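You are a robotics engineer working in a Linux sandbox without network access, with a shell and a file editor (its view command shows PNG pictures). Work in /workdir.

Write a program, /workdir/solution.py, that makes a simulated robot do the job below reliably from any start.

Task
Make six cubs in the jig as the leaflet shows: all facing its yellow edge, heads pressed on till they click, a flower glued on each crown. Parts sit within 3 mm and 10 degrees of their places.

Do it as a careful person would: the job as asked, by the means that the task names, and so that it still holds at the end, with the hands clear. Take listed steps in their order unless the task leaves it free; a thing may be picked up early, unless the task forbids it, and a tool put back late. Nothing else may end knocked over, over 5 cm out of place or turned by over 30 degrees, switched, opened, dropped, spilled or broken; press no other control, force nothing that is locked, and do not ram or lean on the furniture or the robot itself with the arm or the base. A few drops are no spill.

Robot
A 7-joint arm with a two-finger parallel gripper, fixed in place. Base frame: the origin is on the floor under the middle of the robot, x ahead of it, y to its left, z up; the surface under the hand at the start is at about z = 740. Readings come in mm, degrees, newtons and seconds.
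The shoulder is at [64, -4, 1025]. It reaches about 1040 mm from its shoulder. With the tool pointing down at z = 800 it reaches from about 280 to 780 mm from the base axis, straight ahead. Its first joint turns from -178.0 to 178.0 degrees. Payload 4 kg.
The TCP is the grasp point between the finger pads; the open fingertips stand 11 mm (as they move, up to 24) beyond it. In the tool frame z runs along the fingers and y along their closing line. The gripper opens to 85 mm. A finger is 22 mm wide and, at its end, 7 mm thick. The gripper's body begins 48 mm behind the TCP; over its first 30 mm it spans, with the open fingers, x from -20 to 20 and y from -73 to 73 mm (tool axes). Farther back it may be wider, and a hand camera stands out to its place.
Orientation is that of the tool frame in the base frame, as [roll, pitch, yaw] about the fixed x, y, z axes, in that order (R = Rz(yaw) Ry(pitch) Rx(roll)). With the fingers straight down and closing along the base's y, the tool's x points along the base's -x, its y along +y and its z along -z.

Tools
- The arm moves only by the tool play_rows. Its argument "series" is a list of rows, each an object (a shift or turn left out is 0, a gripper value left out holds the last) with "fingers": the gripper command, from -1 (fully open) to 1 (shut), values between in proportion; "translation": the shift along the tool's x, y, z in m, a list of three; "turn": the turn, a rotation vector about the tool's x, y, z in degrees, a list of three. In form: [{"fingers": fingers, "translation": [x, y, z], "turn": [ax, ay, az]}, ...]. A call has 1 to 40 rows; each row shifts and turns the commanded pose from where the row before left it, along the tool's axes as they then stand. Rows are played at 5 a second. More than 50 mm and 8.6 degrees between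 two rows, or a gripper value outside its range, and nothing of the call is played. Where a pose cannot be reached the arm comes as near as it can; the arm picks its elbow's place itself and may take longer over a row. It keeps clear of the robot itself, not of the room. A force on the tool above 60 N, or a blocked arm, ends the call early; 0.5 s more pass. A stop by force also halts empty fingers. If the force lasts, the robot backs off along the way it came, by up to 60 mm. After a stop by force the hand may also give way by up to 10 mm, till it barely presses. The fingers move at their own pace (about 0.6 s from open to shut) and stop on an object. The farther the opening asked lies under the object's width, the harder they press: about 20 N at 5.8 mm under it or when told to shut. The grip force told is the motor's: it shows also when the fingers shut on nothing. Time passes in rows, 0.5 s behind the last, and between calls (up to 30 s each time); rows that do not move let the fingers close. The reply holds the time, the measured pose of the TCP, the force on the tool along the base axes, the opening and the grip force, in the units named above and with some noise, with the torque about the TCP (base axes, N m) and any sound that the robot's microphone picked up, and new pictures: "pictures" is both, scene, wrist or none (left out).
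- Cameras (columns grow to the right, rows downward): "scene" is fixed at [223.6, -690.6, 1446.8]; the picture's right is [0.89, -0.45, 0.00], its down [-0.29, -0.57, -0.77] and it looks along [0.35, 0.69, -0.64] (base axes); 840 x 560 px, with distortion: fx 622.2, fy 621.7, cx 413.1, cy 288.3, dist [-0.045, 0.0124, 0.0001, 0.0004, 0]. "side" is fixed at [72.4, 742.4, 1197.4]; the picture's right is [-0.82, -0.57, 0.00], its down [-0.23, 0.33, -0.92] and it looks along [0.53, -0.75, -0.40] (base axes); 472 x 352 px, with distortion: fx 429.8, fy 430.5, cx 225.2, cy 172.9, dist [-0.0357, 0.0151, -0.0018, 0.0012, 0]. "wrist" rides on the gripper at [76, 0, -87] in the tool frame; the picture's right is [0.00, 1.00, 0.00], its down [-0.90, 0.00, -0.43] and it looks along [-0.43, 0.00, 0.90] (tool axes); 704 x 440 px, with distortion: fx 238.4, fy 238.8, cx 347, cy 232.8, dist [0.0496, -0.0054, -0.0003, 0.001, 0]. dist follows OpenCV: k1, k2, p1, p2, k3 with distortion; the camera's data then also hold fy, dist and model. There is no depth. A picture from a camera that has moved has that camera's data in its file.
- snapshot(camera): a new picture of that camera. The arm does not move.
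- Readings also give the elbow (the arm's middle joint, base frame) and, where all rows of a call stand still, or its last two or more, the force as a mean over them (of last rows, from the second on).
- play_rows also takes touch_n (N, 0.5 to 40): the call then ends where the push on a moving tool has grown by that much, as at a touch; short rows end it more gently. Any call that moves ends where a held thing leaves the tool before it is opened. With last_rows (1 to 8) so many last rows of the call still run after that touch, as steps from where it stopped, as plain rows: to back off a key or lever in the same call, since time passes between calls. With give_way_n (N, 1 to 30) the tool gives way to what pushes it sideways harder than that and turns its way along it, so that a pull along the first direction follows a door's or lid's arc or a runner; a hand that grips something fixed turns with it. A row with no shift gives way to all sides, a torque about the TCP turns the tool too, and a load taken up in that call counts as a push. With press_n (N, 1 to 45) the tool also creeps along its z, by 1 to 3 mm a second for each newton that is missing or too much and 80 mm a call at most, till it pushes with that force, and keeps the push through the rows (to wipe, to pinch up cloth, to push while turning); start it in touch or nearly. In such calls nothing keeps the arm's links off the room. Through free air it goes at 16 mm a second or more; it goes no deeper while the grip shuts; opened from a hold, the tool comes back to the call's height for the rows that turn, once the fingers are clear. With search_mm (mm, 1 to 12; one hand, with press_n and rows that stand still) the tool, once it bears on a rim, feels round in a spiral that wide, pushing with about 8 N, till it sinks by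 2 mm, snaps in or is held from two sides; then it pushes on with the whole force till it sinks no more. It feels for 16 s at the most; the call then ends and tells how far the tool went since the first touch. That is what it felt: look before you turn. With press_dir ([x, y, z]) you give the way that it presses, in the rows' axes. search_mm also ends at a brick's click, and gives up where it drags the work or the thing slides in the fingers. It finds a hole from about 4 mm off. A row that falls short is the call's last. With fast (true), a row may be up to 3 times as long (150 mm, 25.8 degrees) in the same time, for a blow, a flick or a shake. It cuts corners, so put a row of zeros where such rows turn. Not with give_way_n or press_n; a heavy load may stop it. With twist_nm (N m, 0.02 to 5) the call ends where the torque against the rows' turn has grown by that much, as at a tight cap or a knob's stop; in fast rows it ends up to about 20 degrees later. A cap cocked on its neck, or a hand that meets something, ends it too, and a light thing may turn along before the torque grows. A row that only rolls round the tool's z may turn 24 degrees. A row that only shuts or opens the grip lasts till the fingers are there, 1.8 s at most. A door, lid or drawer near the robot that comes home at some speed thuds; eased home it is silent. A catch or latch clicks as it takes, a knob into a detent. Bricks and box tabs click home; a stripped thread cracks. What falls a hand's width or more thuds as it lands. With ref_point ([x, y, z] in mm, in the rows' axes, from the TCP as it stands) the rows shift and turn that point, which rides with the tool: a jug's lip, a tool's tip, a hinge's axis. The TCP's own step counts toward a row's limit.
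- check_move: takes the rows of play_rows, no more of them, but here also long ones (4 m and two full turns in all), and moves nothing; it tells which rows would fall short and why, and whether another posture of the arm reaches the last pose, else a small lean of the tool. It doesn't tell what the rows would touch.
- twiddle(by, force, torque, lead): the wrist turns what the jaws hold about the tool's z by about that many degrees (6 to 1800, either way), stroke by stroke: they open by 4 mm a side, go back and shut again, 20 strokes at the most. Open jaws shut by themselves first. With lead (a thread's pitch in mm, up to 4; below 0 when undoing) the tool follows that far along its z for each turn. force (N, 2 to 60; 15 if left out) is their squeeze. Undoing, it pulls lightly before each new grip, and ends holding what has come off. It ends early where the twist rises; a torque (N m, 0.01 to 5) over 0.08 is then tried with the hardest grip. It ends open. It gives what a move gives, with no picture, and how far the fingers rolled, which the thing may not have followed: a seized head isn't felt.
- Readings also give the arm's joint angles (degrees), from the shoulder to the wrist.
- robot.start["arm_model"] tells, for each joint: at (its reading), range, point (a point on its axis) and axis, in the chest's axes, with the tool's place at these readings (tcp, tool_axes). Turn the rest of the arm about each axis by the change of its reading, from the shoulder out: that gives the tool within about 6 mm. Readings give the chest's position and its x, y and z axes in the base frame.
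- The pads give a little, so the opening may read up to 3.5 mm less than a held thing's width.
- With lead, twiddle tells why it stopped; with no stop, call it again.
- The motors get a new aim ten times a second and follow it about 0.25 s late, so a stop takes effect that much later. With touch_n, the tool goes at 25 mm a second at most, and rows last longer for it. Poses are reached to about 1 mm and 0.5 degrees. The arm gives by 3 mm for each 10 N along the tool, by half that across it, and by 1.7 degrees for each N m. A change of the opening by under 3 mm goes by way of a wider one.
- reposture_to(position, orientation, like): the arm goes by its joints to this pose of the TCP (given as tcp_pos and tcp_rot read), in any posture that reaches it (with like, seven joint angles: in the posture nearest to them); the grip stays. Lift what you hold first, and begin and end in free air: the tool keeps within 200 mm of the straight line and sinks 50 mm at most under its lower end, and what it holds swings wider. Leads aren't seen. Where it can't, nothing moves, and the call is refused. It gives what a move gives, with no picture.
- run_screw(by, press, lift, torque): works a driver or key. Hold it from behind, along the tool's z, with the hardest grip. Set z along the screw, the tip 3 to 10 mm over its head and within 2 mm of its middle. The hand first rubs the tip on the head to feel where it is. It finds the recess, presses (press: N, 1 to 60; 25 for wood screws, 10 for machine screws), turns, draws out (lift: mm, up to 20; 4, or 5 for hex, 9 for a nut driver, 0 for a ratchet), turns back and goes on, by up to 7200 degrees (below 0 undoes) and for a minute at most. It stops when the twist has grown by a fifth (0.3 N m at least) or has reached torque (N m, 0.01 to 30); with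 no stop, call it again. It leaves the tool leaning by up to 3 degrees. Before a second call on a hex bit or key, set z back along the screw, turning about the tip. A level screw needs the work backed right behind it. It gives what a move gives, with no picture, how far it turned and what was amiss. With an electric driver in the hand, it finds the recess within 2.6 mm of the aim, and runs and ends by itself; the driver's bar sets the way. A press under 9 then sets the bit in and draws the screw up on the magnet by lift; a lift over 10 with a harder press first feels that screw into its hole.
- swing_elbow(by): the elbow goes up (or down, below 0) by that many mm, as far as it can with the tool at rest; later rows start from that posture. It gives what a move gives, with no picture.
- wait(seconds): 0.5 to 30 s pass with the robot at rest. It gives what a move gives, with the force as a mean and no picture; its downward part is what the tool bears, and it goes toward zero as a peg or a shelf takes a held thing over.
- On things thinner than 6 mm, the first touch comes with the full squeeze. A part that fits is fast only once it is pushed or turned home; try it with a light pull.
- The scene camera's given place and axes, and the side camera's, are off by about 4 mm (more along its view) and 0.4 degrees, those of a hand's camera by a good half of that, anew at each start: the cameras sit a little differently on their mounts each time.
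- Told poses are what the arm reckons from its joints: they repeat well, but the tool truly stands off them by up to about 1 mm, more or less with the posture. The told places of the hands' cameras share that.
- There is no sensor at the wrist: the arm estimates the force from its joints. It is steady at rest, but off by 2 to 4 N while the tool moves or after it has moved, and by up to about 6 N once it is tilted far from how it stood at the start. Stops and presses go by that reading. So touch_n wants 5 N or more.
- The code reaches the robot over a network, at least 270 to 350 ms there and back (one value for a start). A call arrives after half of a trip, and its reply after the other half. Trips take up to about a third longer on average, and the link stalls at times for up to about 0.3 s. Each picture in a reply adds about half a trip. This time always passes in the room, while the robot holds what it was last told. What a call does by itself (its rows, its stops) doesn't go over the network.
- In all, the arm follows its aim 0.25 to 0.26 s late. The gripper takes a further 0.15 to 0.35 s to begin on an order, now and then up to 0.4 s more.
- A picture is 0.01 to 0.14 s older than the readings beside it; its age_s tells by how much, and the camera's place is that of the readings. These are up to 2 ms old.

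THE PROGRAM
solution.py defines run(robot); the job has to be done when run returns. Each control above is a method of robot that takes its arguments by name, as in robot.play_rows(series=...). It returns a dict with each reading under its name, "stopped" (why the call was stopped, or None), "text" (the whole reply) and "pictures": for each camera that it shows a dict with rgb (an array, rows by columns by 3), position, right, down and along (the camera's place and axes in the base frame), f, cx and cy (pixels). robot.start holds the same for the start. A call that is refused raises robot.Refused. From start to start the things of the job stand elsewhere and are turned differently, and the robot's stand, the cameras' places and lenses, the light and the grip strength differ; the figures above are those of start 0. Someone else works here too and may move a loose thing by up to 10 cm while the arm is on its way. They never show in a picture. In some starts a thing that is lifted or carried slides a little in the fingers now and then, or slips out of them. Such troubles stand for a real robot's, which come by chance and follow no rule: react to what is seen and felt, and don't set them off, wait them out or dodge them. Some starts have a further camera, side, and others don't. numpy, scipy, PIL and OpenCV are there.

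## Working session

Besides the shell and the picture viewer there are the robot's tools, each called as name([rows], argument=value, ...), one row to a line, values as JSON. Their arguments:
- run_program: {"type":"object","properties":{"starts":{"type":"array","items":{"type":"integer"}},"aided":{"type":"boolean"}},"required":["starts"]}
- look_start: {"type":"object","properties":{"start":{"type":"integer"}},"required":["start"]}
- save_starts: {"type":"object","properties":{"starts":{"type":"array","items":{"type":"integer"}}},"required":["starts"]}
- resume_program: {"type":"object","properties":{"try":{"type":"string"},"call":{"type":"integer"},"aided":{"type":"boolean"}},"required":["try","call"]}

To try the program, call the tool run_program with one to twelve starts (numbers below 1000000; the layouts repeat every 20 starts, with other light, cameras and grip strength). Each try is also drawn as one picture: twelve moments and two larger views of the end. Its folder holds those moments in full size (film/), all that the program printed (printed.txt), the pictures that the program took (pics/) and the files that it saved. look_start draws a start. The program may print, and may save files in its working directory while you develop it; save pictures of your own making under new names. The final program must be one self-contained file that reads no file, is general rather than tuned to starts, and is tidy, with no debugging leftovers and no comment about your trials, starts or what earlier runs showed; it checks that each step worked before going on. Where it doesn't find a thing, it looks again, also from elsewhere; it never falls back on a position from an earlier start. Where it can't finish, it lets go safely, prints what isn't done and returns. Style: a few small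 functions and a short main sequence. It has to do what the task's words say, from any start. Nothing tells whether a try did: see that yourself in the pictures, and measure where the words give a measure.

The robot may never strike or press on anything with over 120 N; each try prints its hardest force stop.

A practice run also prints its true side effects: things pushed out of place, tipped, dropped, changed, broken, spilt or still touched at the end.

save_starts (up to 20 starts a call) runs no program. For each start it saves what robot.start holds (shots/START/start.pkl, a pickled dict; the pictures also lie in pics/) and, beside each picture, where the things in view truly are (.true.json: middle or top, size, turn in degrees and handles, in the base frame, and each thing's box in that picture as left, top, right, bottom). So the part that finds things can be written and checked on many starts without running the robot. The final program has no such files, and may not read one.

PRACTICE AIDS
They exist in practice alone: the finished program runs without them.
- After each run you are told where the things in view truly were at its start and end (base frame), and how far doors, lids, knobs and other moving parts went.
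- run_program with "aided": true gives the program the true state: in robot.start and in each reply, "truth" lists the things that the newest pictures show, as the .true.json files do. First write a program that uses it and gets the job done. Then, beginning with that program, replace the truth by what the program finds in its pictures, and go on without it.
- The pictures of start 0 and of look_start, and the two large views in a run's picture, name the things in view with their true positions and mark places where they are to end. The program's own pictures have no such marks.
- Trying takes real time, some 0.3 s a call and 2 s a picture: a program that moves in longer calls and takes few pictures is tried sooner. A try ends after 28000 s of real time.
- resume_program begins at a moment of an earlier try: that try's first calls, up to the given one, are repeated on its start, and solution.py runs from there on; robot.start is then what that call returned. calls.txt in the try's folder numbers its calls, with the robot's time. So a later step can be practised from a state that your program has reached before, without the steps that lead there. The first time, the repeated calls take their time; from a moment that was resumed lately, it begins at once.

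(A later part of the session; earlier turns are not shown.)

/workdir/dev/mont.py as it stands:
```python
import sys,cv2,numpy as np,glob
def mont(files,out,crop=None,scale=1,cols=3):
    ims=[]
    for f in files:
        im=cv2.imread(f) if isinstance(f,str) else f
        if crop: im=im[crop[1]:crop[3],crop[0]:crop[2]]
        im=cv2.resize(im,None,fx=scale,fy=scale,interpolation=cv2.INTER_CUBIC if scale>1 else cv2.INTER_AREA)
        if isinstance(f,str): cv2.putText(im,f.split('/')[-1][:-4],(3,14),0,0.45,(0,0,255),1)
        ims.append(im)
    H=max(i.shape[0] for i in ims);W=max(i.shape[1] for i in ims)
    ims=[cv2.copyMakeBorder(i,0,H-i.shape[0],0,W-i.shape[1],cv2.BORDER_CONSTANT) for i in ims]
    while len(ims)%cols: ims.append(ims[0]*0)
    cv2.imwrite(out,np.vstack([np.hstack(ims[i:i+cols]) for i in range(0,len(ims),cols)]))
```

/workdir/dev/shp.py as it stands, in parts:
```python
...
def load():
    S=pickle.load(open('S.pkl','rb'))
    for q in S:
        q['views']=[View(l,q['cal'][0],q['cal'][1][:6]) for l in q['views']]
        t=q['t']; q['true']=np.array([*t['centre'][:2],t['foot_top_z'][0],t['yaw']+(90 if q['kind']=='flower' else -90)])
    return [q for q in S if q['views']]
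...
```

```bash
cd /workdir/runs/014_start0; ls; cut -c1-230 dbg.txt | sed -n 1,52p
```

```text
calls.txt
dbg.txt
film
film.png
fit_0.jpg
fit_1.jpg
pics
pics.pkl
printed.txt
solution.py
1 t6 reposture<get_bearings n0 [ 430.1 -299.9 1000.6] [-180.    0.    0.] F [-1. -1.  2.] w 85.2 0.1 q [-46, 25, -11, 82, 5, 72, 35]  
2 t8 look<survey<get_bearings n7 [ 429.  -419.9  999.6] [180.   0.  -0.] F [-2. -1.  0.] w 85.2 0.1 q [-53, 36, -9, 63, 5, 80, 44]  {'mean force': [-1.87, -1.13, 0.35]}
3 t11 look<survey<get_bearings n11 [ 430.9 -140.  1000.4] [-180.   -0.   -0.] F [ 1. -4.  0.] w 85.2 0.1 q [-31, 15, -13, 97, 3, 67, 16]  {'mean force': [0.9, -4.18, 0.37]}
4 t14 look<survey<get_bearings n11 [429.6 139.9 999. ] [-180.    0.    0.] F [ 1. -4.  2.] w 85.2 0.1 q [0, 16, -26, 97, 7, 67, -28]  {'mean force': [0.34, -3.42, 1.57]}
5 t18 look<survey<get_bearings n11 [431.2 420.  999.1] [180.  -0.   0.] F [-3. -2.  0.] w 85.2 0.0 q [35, 39, -26, 62, 16, 81, -59]  {'mean force': [-2.5, -1.51, 0.31]}
6 t21 look<survey<get_bearings n9 [ 620.3  419.3 1000.1] [-180.  -20.   -0.] F [-1. -3.  0.] w 85.2 0.0 q [35, 47, -19, 47, 29, 74, -52]  {'mean force': [-0.5, -3.12, 0.64]}
7 t24 look<survey<get_bearings n11 [ 619.7  139.9 1000.7] [180. -20.   0.] F [-1. -2.  2.] w 85.2 0.1 q [1, 27, -23, 84, 23, 52, -32]  {'mean force': [-1.62, -1.79, 1.96]}
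8 t27 look<survey<get_bearings n11 [ 620.4 -140.3 1000.6] [180. -20.   0.] F [-1. -2.  0.] w 85.2 0.1 q [-35, 28, -28, 84, 11, 50, 6]  {'mean force': [-1.26, -2.18, 0.62]}
9 t30 look<survey<get_bearings n11 [ 620.2 -420.   998.9] [180. -20.   0.] F [-2. -3. -1.] w 85.2 0.1 q [-53, 49, -28, 47, 10, 70, 34]  {'mean force': [-1.98, -3.2, -0.64]}
    colour_cast [np.float32(0.027430281), np.float32(-0.021415427)]
    find_jig [(array([626. ,  44. , 759.5]), np.float64(180.0), 180)]
10 t36 get_bearings n16 [480.7  45.8 786.6] [-180.   -0.    0.] F [-2. -2.  1.] w 0.0 16.1 q [-9, 39, -21, 109, 23, 35, -27]  
11 t38 feel<get_bearings n4 [479.2  43.4 764.1] [-180.   -0.    0.] F [-1. -2.  3.] w 0.0 15.9 q [-8, 41, -19, 110, 25, 31, -28] stopped in row 4: the force on the tool changed by as much as was asked; the commanded pose now lies 
12 t43 look<get_bearings n21 [627.1  64.7 834.2] [180.  -0. -90.] F [ 0. -3.  0.] w 85.2 0.0 q [4, 46, -4, 75, 3, 57, -98]  {'mean force': [0.43, -2.64, -0.2]}
13 t48 look<get_bearings n19 [604.8  44.6 849.7] [180.   0.  -0.] F [-2. -3. -0.] w 85.2 0.0 q [-9, 45, -24, 80, 20, 58, -20]  {'mean force': [-1.99, -2.82, -0.72]}
14 t53 look<get_bearings n19 [626.4  24.1 834.7] [-180.   -0.   90.] F [-2. -1.  1.] w 85.2 0.1 q [-19, 54, -43, 75, 38, 64, 61]  {'mean force': [-1.66, -0.94, 0.57]}
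    calibrate [array([-1.2, -1.3,  0.1, -0.3,  0.4,  0.1]), (array([625.4,  40.4, 759.6]), np.float64(-179.9), 180)]
15 t59 look<find_stand<get_bearings n20 [ 672.1 -196.5  971.7] [180. -10. -16.] F [-3. -3.  1.] w 85.2 0.0 q [-28, 44, -23, 58, 18, 70, -8]  {'mean force': [-2.86, -2.65, 0.5]}
    fit find_stand glue [ 814.9 -210.8  740.3] yaw -13.0 lean 0.0 share 0.43 
16 t65 look<examine<find n18 [484.  386.7 911. ] [-180.  -10.   39.] F [-2. -3.  2.] w 85.2 0.0 q [22, 40, -36, 82, 30, 55, -26]  {'mean force': [-1.31, -2.43, 1.39]}
    fit examine body [531.1 423.5 757.1] yaw -106.0 lean 0.0 share 0.71 | true [530.0, 422.0, 755.0] yaw -106 tilt 0 err [0.8 0.4 2.1] -0
    choose_grip [(array([531.1, 423.5, 787.8]), np.float64(38.0), 0), np.True_]
17 t68 look<take<add_body n7 [530.9 422.9 843.3] [180.   0.  38.] F [-1. -1.  0.] w 24.0 0.1 q [28, 58, -33, 56, 30, 72, -20]  {'mean force': [-0.67, -0.83, -0.62]}
    fit take body [531.1 423.4 756. ] yaw -105.8 lean 0.0 share 0.57 | true [530.0, 422.0, 755.0] yaw -106 tilt 0 err [0.8 0.3 1. ] 0
18 t69 take<add_body n1 [531.4 423.  818.1] [-180.   -0.   38.] F [-0. -2.  1.] w 24.0 0.0 q [28, 60, -33, 58, 30, 68, -20]  
19 t71 feel<take<add_body n4 [530.4 422.9 786.2] [-180.   -0.   38.] F [-2. -2.  2.] w 24.0 0.1 q [28, 62, -32, 60, 31, 65, -21]  
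20 t73 grip<take<add_body n1 [531.  423.8 786.7] [-180.   -0.   38.] F [-2. -2.  1.] w 8.8 19.7 q [28, 62, -32, 59, 31, 65, -20]  {'mean force': [-1.93, -2.35, 1.36]}
21 t74 take<add_body n3 [530.8 423.2 812.5] [-180.   -0.   38.] F [-1. -2. -0.] w 8.8 19.6 q [28, 60, -32, 58, 30, 68, -20]  
22 t79 look<carry<add_body n19 [596.2 -23.6 826.1] [180.  -0. -36.] F [-2. -2.  1.] w 8.8 20.5 q [-12, 45, -17, 84, 15, 52, -45]  {'mean force': [-1.53, -2.16, 0.36]}
    fit carry body [596.2 -22.7 795.4] yaw -179.6 lean 0.3 share 0.28 | true [594.0, -23.0, 795.0] yaw -180 tilt 0 err [1.1 0.3 0.4] 0
23 t80 add_body n1 [595.  -24.3 812.5] [180.  -0. -36.] F [-3. -3.  1.] w 8.8 20.0 q [-12, 46, -17, 85, 16, 51, -45]  
24 t82 feel<add_body n2 [596.  -25.3 800.6] [-180.    0.  -36.] F [-1. -1.  2.] w 8.8 19.5 q [-12, 47, -16, 85, 15, 49, -45] stopped in row 2: the force on the tool changed by as much as was asked; the commanded pose now lies on t
25 t83 grip<let_go<add_body n1 [596.  -25.2 800.6] [-180.    0.  -36.] F [-0. -1.  2.] w 20.0 0.0 q [-12, 47, -16, 85, 15, 49, -45]  {'mean force': [-0.31, -1.22, 1.94]}
26 t85 look<let_go<add_body n5 [596.1 -25.1 840.3] [-180.    0.  -36.] F [-2. -2. -0.] w 20.0 0.2 q [-12, 43, -17, 83, 14, 55, -44]  {'mean force': [-1.86, -2.46, -0.07]}
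    fit check body [595.2 -23.7 769.1] yaw 179.7 lean 0.0 share 0.47 | true [594.0, -25.0, 769.0] yaw -180 tilt 0 err [0.1 1.3 0.1] -0
27 t89 look<examine<find n14 [496.6 318.2 910.6] [-180.  -10.   32.] F [-1. -4.  2.] w 85.2 0.0 q [14, 36, -35, 89, 28, 51, -26]  {'mean force': [-1.04, -3.99, 2.14]}
    fit examine body [548.  348.8 757.1] yaw -156.6 lean 0.0 share 0.66 | true [547.0, 348.0, 755.0] yaw -157 tilt 0 err [0.  0.3 2.1] 0
    choose_grip [(array([548. , 348.8, 787.8]), np.float64(35.4), 0), np.True_]
28 t92 look<take<add_body n7 [548.2 348.2 843. ] [180.   0.  36.] F [-1. -2.  0.] w 24.0 0.1 q [20, 54, -33, 66, 29, 66, -18]  {'mean force': [-0.96, -1.61, -0.23]}
    fit take body [547.9 348.8 755.1] yaw -156.4 lean 0.0 share 0.53 | true [547.0, 348.0, 755.0] yaw -157 tilt 0 err [-0.1  0.4  0.1] 1
29 t94 take<add_body n1 [548.  348.7 818.4] [180.   0.  36.] F [ 0. -2. -0.] w 24.0 0.0 q [20, 55, -32, 68, 29, 63, -18]  
30 t96 feel<take<add_body n4 [548.  348.9 785. ] [-180.    0.   36.] F [-1. -2. -0.] w 24.0 0.1 q [20, 58, -31, 69, 30, 60, -19]  
31 t98 grip<take<add_body n1 [548.7 349.3 787.5] [-180.    0.   36.] F [-0. -1.  2.] w 8.8 19.7 q [20, 58, -31, 69, 30, 60, -19]  {'mean force': [-0.66, -1.31, 1.02]}
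32 t99 take<add_body n3 [547.5 349.1 810.5] [-180.    0.   36.] F [-1. -2. -0.] w 8.8 19.5 q [20, 56, -32, 68, 29, 63, -18]  
33 t103 look<carry<add_body n15 [598.   40.6 825.5] [-180.   -0.   12.] F [-1. -2.  2.] w 8.8 19.5 q [-12, 47, -29, 83, 25, 55, -11]  {'mean force': [-0.61, -1.77, 1.25]}
    fit carry body [598.   40.6 793.1] yaw -178.8 lean 0.2 share 0.25 | true [596.0, 40.0, 793.0] yaw -178 tilt 1 err [0.9 0.5 0.1] -1
34 t104 add_body n1 [595.2  39.9 815.3] [-180.   -0.   11.] F [-2. -2.  2.] w 8.8 19.4 q [-12, 48, -28, 84, 25, 53, -12]  
35 t106 feel<add_body n2 [595.6  40.6 801.6] [-180.    0.   11.] F [-1. -1.  2.] w 8.8 19.9 q [-11, 49, -27, 84, 26, 52, -12] stopped in row 2: the force on the tool changed by as much as was asked; the commanded pose now lies on 
36 t108 grip<let_go<add_body n1 [595.7  40.6 801.6] [-180.    0.   11.] F [-1. -1.  2.] w 20.0 0.0 q [-11, 49, -27, 84, 26, 52, -12]  {'mean force': [-0.64, -0.88, 1.97]}
37 t109 look<let_go<add_body n4 [595.4  40.8 841.7] [-180.    0.   11.] F [-2. -1.  0.] w 20.0 0.0 q [-12, 46, -29, 82, 24, 57, -11]  {'mean force': [-2.17, -0.88, 0.5]}
    fit check body [594.7  40.8 769.1] yaw -179.2 lean 0.0 share 0.48 | true [594.0, 40.0, 769.0] yaw -180 tilt 0 err [-0.4  0.8  0.1] 1
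38 t112 look<examine<find n10 [648.  231.9 910.6] [-180.  -10.   20.] F [-2. -3.  0.] w 85.2 0.0 q [7, 46, -30, 67, 26, 61, -17]  {'mean force': [-1.72, -2.64, -0.04]}
```

View /workdir/runs/014_start0/fit_0.jpg

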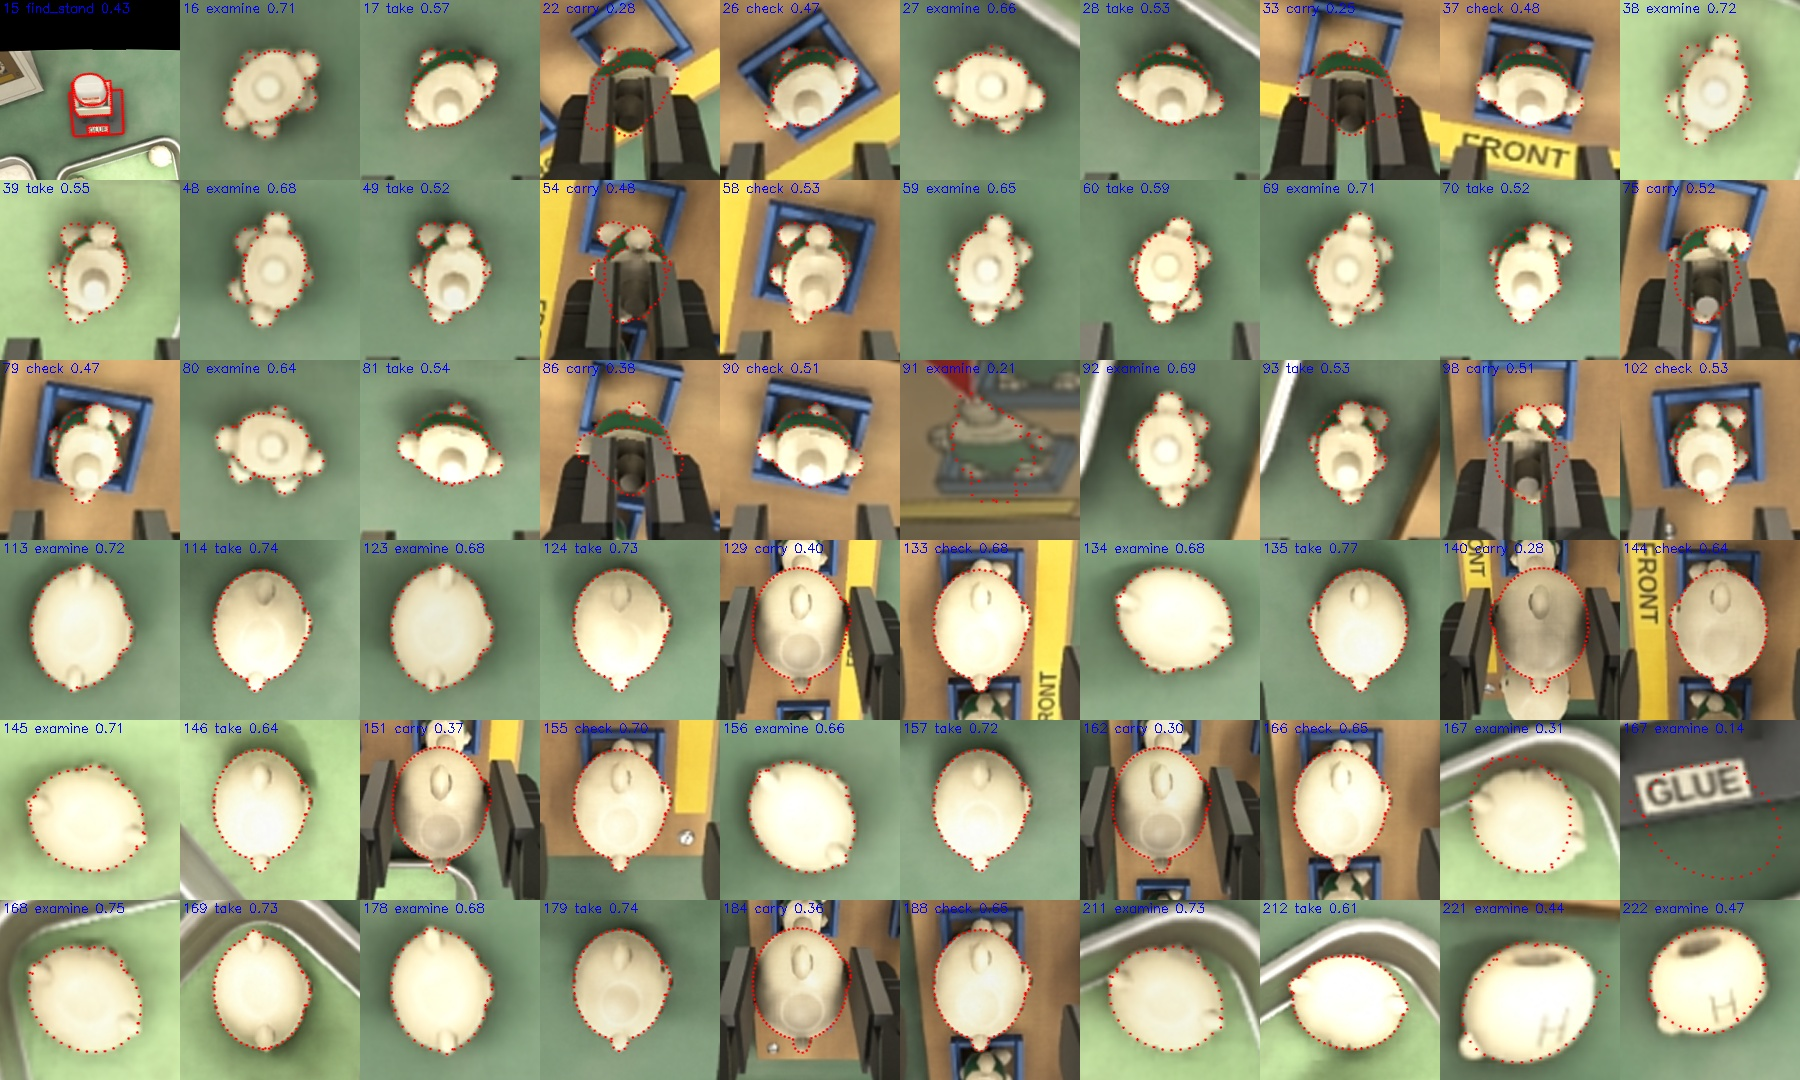

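```bash
cd /workdir/runs/014_start0; awk '/^211 /,/^223 /' dbg.txt | cut -c1-200; echo; awk '/^129 /,/^134 /' dbg.txt | cut -c1-200; python - <<'E'
import sys; sys.path.insert(0,'/workdir/dev')
from mont import *
import pickle
def pics(f):
    with open(f,'rb') as g:
        while 1:
            try: yield pickle.load(g)
            except EOFError: return
P={d['n']:d for d in pics('pics.pkl')}
mont([cv2.imdecode(P[n]['pictures']['wrist']['rgb'],1)[:,:,::-1].copy() for n in P if 211<=n<=221],'/workdir/dev/m1.png',cols=2)
E
```

```text
211 t555 look<examine<find n12 [ 672.2 -271.   912.8] [180. -10. -22.] F [-3. -3. -0.] w 85.2 0.0 q [-46, 79, -107, 56, -83, -101, 148]  {'mean force': [-3.19, -2.55, -0.27]}
    fit examine head [ 721.4 -293.2  756.1] yaw -44.5 lean 0.0 share 0.73 
    choose_grip [(array([ 708.1, -284.7,  773.6]), np.float64(-32.5), 36), np.False_]
212 t558 look<take<fetch n10 [ 681.  -267.5  818.1] [-180.  -36.  -33.] F [-2. -2.  2.] w 51.2 0.0 q [-56, 92, -98, 94, -54, -85, 110]  {'mean force': [-1.69, -2.66, 1.79]}
    fit take head [ 721.8 -293.4  758.8] yaw -44.7 lean 0.0 share 0.61 
213 t560 take<fetch<add_head n1 [ 692.7 -274.   802. ] [-180.  -36.  -32.] F [-1. -3.  0.] w 51.2 0.1 q [-56, 93, -96, 91, -53, -82, 112]  
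214 t562 feel<take<fetch n4 [ 708.2 -285.7  775.7] [180. -36. -33.] F [-1. -2.  1.] w 51.2 0.1 q [-55, 95, -95, 87, -51, -79, 113]  
215 t564 grip<take<fetch n1 [ 708.2 -285.6  776.1] [-180.  -36.  -33.] F [-1. -2.  1.] w 41.2 20.1 q [-55, 95, -95, 87, -51, -79, 113]  {'mean force': [-1.46, -2.1, 0.93]}
216 t565 take<fetch<add_head n3 [ 708.6 -286.   801.9] [-180.  -36.  -33.] F [-0. -4. -0.] w 41.2 20.0 q [-54, 93, -97, 87, -54, -81, 114]  
217 t570 set_down<fetch<add_head n17 [464.8  38.7 837.1] [180. -35.   5.] F [-1. -3. -1.] w 41.2 19.8 q [-42, 67, -86, 144, -64, -75, 74]  {'out of reach, approached as far as the arm can': 'row 16 (r
218 t571 feel<set_down<fetch n7 [466.4  39.1 826.8] [180. -35.   5.] F [-1. -3.  0.] w 41.2 19.9 q [-41, 70, -85, 145, -62, -78, 74]  {'out of reach, approached as far as the arm can': 'row 2 (row 2: 
219 t573 grip<let_go<set_down n1 [466.5  38.9 827. ] [180. -35.   5.] F [-2. -3.  0.] w 52.8 0.0 q [-41, 70, -85, 145, -62, -78, 74]  {'mean force': [-1.41, -2.94, 0.09]}
220 t574 look<let_go<set_down n4 [462.1  38.7 835.9] [180. -35.   5.] F [-1. -3.  1.] w 52.8 0.1 q [-42, 66, -85, 145, -64, -75, 73]  {'out of reach, approached as far as the arm can': 'row 1 (row 1: 
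221 t577 look<examine<find n10 [420.6  35.6 911.5] [180. -10.   5.] F [-2. -2.  2.] w 85.2 0.0 q [-48, 55, -99, 121, -114, -76, 109]  {'mean force': [-1.79, -1.9, 1.42]}
    fit examine head [524.1 -39.7 756.1] yaw 21.1 lean 0.0 share 0.44 
222 t579 look<examine<find n6 [463.8 -35.6 910.5] [-180.  -10.   -4.] F [-2. -3.  2.] w 85.2 0.1 q [-55, 59, -97, 114, -111, -79, 114]  {'mean force': [-1.5, -2.62, 1.38]}
    fit examine head [524.6 -39.6 756.1] yaw -165.8 lean 0.0 share 0.47 
    choose_grip [(array([524.6, -39.6, 771.6]), np.float64(-3.8), 0), np.False_]
223 t582 look<take<fetch n8 [524.9 -39.  826.5] [180.  -0.  -4.] F [-1. -3.  3.] w 51.2 0.1 q [-44, 70, -85, 98, -108, -82, 123]  {'mean force': [-0.89, -3.18, 2.12]}

129 t330 look<carry<add_head n20 [595.4 -24.7 835.7] [180.  -0. -90.] F [-3. -1. -0.] w 34.8 20.2 q [-14, 45, -20, 83, 18, 55, -101]  {'mean force': [-2.76, -0.89, -0.69]}
    fit carry head [596.5 -22.7 820.5] yaw -178.9 lean 0.2 share 0.40 | true [595.0, -24.0, 821.0] yaw -180 tilt 1 err [ 0.4  1.3 -0.5] 1
130 t331 add_head n1 [593.7 -25.6 818.6] [180.  -0. -91.] F [-1. -1. -1.] w 34.8 20.0 q [-14, 46, -19, 84, 18, 52, -102]  
131 t334 add_head n10 [593.5 -25.4 805.6] [180.  -0. -91.] F [-4. -1.  6.] w 34.8 19.7 q [-13, 47, -19, 85, 18, 51, -102]  {'mean force': [-3.6, -1.5, 6.09], 'heard': 'snap'}
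132 t336 grip<let_go<add_head n1 [593.4 -25.4 805.7] [179.  -0. -91.] F [-1. -2.  2.] w 45.5 0.1 q [-13, 47, -19, 84, 18, 51, -102]  {'mean force': [-1.15, -1.82, 1.87]}
133 t338 look<let_go<add_head n5 [594.  -25.6 843.6] [180.  -0. -91.] F [-2. -1. -1.] w 45.5 0.0 q [-14, 43, -19, 83, 16, 55, -101]  {'mean force': [-1.29, -1.41, -0.78]}
    fit check head [595.5 -24.1 791.1] yaw 179.3 lean 0.0 share 0.68 | true [594.0, -24.0, 791.0] yaw 179 tilt 0 err [ 0.4 -0.1  0.1] 0
134 t342 look<examine<find n16 [437.4 -86.  910.6] [-180.  -10.  -11.] F [-0. -3.  1.] w 85.2 0.1 q [-49, 20, -44, 117, 23, 39, -21]  {'mean force': [-0.05, -2.97, 1.03]}
```

View /workdir/dev/m1.png

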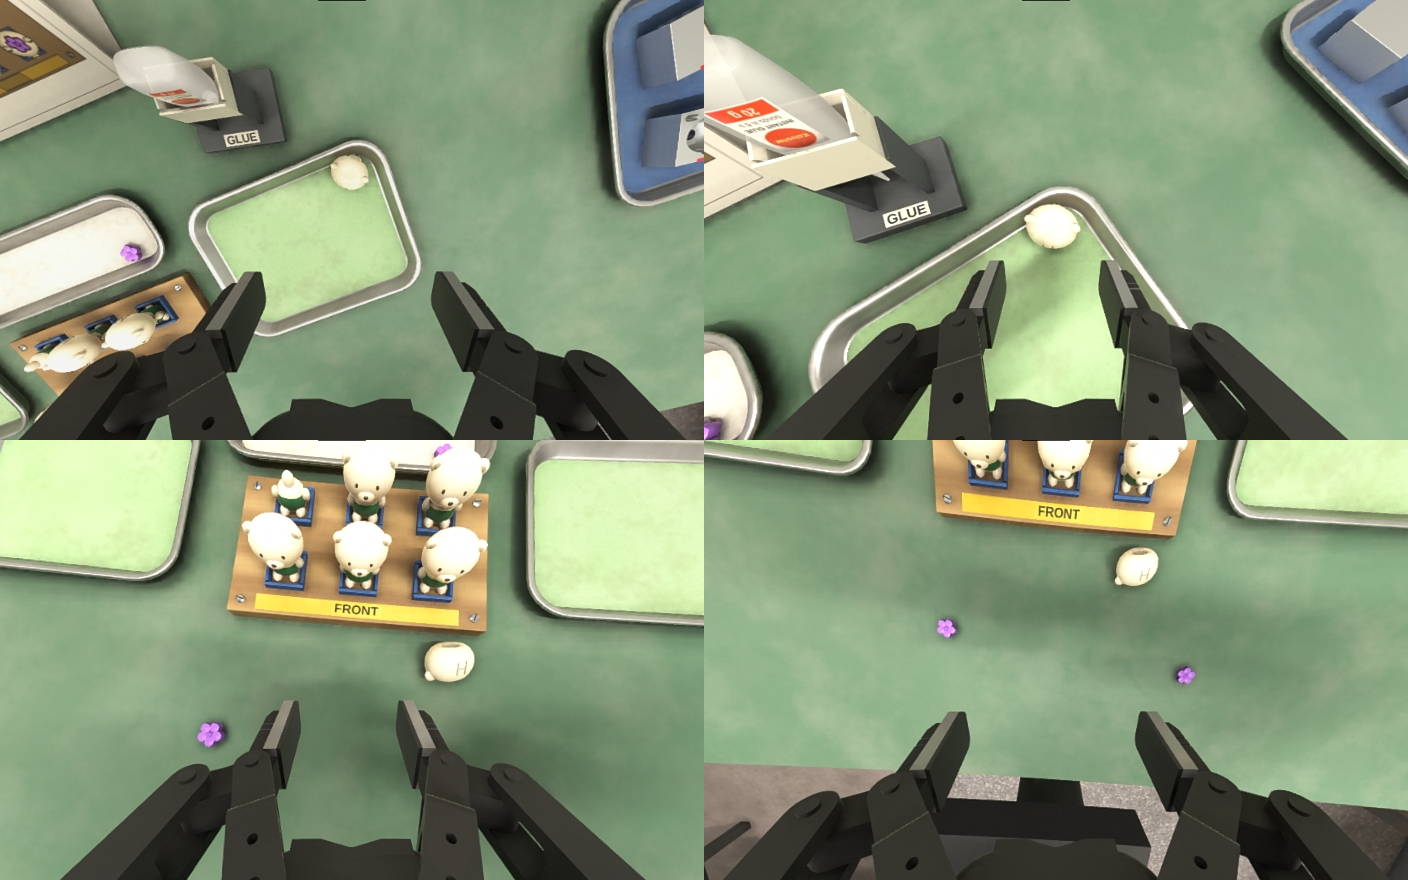

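```bash
cd /workdir/dev; wc -l sol.py tail.py mk.py; cat mk.py; cat tail.py
```

```text
  806 sol.py
   69 tail.py
    6 mk.py
  881 total
import sys
s=open('/workdir/dev/sol.py').read()
if 'final' not in sys.argv: s+=open('/workdir/dev/tail.py').read()
for f in sys.argv[1:]:
    if f.endswith('.py'): s+=open('/workdir/dev/'+f).read()
open('/workdir/solution.py','w').write(s)


# ================================================================ DEBUG TAIL (development only)
import pickle as _pickle, traceback as _tb, sys as _sys, os as _os, time as _time
np.set_printoptions(suppress=True, precision=1, linewidth=220)
_f = open('dbg.txt', 'w'); _S = dict(n=0, t=0, crops=[], log=[], truth=[], sheet=0)
def _say(*a): print(*a, file=_f, flush=True)
_KN = {'stopped','text','time_s','tcp_pos','tcp_rot','wrist_force','wrist_torque','width','gripper_force','joint angles','elbow','chest position','chest axes','truth','pictures','arm_model',"joints allow a turn about the tool's z of"}
class _Robot:
    def __init__(s, r): s._r = r; s.start = r.start; s.Refused = r.Refused
    def __getattr__(s, name):
        def call(**k):
            try: r = getattr(s._r, name)(**k)
            except s._r.Refused as e:
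                _say('  REFUSED', name, e); print('REFUSED', name, str(e)[:150]); raise
            _S['n'] += 1; _S['t'] = r.get('time_s', 0)
            if name == 'check_move': return r
            fr = _sys._getframe(1); st = []
            while fr and fr.f_code.co_name not in ('run', 'attempt'):
                if not fr.f_code.co_name.startswith('_') and fr.f_code.co_name not in ('play', 'move', 'travel', '<listcomp>'): st.append(fr.f_code.co_name)
                fr = fr.f_back
            _say(f"{_S['n']} t{r['time_s']:.0f} {'<'.join(st[:3])} n{len(k.get('series', []))}", np.array(r['tcp_pos']), np.array(r['tcp_rot']).round(), 'F', np.array(r['wrist_force']).round(), 'w', r['width'], r['gripper_force'], 'q', [int(x) for x in r['joint angles']], r['stopped'] or '', {a: b for a, b in r.items() if a not in _KN} or '')
            if r.get('pictures'):
                _S['truth'] = r.get('truth', [])
                d = {a: b for a, b in r.items() if a not in ('arm_model', 'pictures')}
                d['pictures'] = {c: {**p, 'rgb': cv2.imencode('.png', p['rgb'])[1]} for c, p in r['pictures'].items()}
                d['n'] = _S['n']; d['where'] = st
                with open('pics.pkl', 'ab') as g: _pickle.dump(d, g)
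            return r
        return call
def _flush():
    c = _S['crops']
    if c:
        while len(c) % 10: c.append(c[0] * 0)
        cv2.imwrite(f"fit_{_S['sheet']}.jpg", np.vstack([np.hstack(c[i:i + 10]) for i in range(0, len(c), 10)])); _S['sheet'] += 1; _S['crops'] = []
def _report(shape, views, res, who):
    pose, share = res; v = views[-1]; allp = np.vstack([p for p, _ in shape]); c = pose.apply(allp.mean(0)); rad = np.linalg.norm(allp - allp.mean(0), axis=1).max() + 9
    u = v.project(c); k = 90 / (rad * v.focal[0] / np.linalg.norm(c - v.origin)); M = np.array([[k, 0, 90 - k * u[0]], [0, k, 90 - k * u[1]]])
    im = cv2.warpAffine(v.rgb[:, :, ::-1].astype(np.uint8), M, (180, 180), flags=cv2.INTER_CUBIC)
    for p in v.project(pose.apply(outline(shape, pose, v)[0]))[::2]: cv2.circle(im, tuple(int(x) for x in np.clip((M @ [*p, 1]) * 8, -9999, 9999)), 5, (0, 0, 255), -1, cv2.LINE_AA, 3)
    cv2.putText(im, f"{_S['n']} {who} {share:.2f}", (2, 12), 0, .42, (255, 0, 0)); _S['crops'].append(im)
    if len(_S['crops']) >= 60: _flush()
    name = next((K.name for K in (BODY, HEAD, FLOWER) if K.shape is shape), 'glue'); T = [t for t in _S['truth'] if name in t['name'] and apart(t['centre'], pose.place) < 20]; tr = ''
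    if T:
        t = min(T, key=lambda t: np.linalg.norm(t['centre'] - pose.place))
        tr = f"| true {t['centre']} yaw {wrap(t['yaw'] - 90):.0f} tilt {t['tilt']} err {pose.apply([0 if name == 'flower' else 1.1, 0, 0]) - t['centre']} {wrap(pose.yaw - t['yaw'] + 90, 72 if name == 'flower' else 360):.0f}"
    _say(f"    fit {who} {name} {pose.place} yaw {pose.yaw:.1f} lean {pose.lean:.1f} share {share:.2f} {tr}")
_fit, _best = fit, best_fit
def fit(shape, views, *a, **k):
    r = _fit(shape, views, *a, **k); who = _sys._getframe(1).f_code.co_name
    if not who.startswith('<'): _report(shape, views, r, who)
    return r
def best_fit(shape, views, *a, **k):
    r = _best(shape, views, *a, **k); _report(shape, views, r, _sys._getframe(1).f_code.co_name); return r
def _wrapf(name):
    g = globals()[name]
    def w(*a, **k):
        r = g(*a, **k); _say('   ', name, [(x.place, round(x.yaw, 1), round(180 - x.lean)) if isinstance(x, Pose) else x for x in (r if type(r) is tuple else [r])]); return r
    globals()[name] = w
for _n in ('choose_grip', 'calibrate', 'colour_cast', 'find_jig'): _wrapf(_n)
def _init(s, *a):
    Exception.__init__(s, *a); _say('  SETBACK', *a); print(f"{_S['n']}:", str(a[0])[:70])
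Setback.__init__ = _init
_run = run
def run(robot):
    t = _time.time()
    try: _run(_Robot(robot))
    except Exception: _say(_tb.format_exc()); print(_tb.format_exc()[-600:])
    _flush(); print('calls', _S['n'], 'time', _S['t'], 'real', round(_time.time() - t))
```

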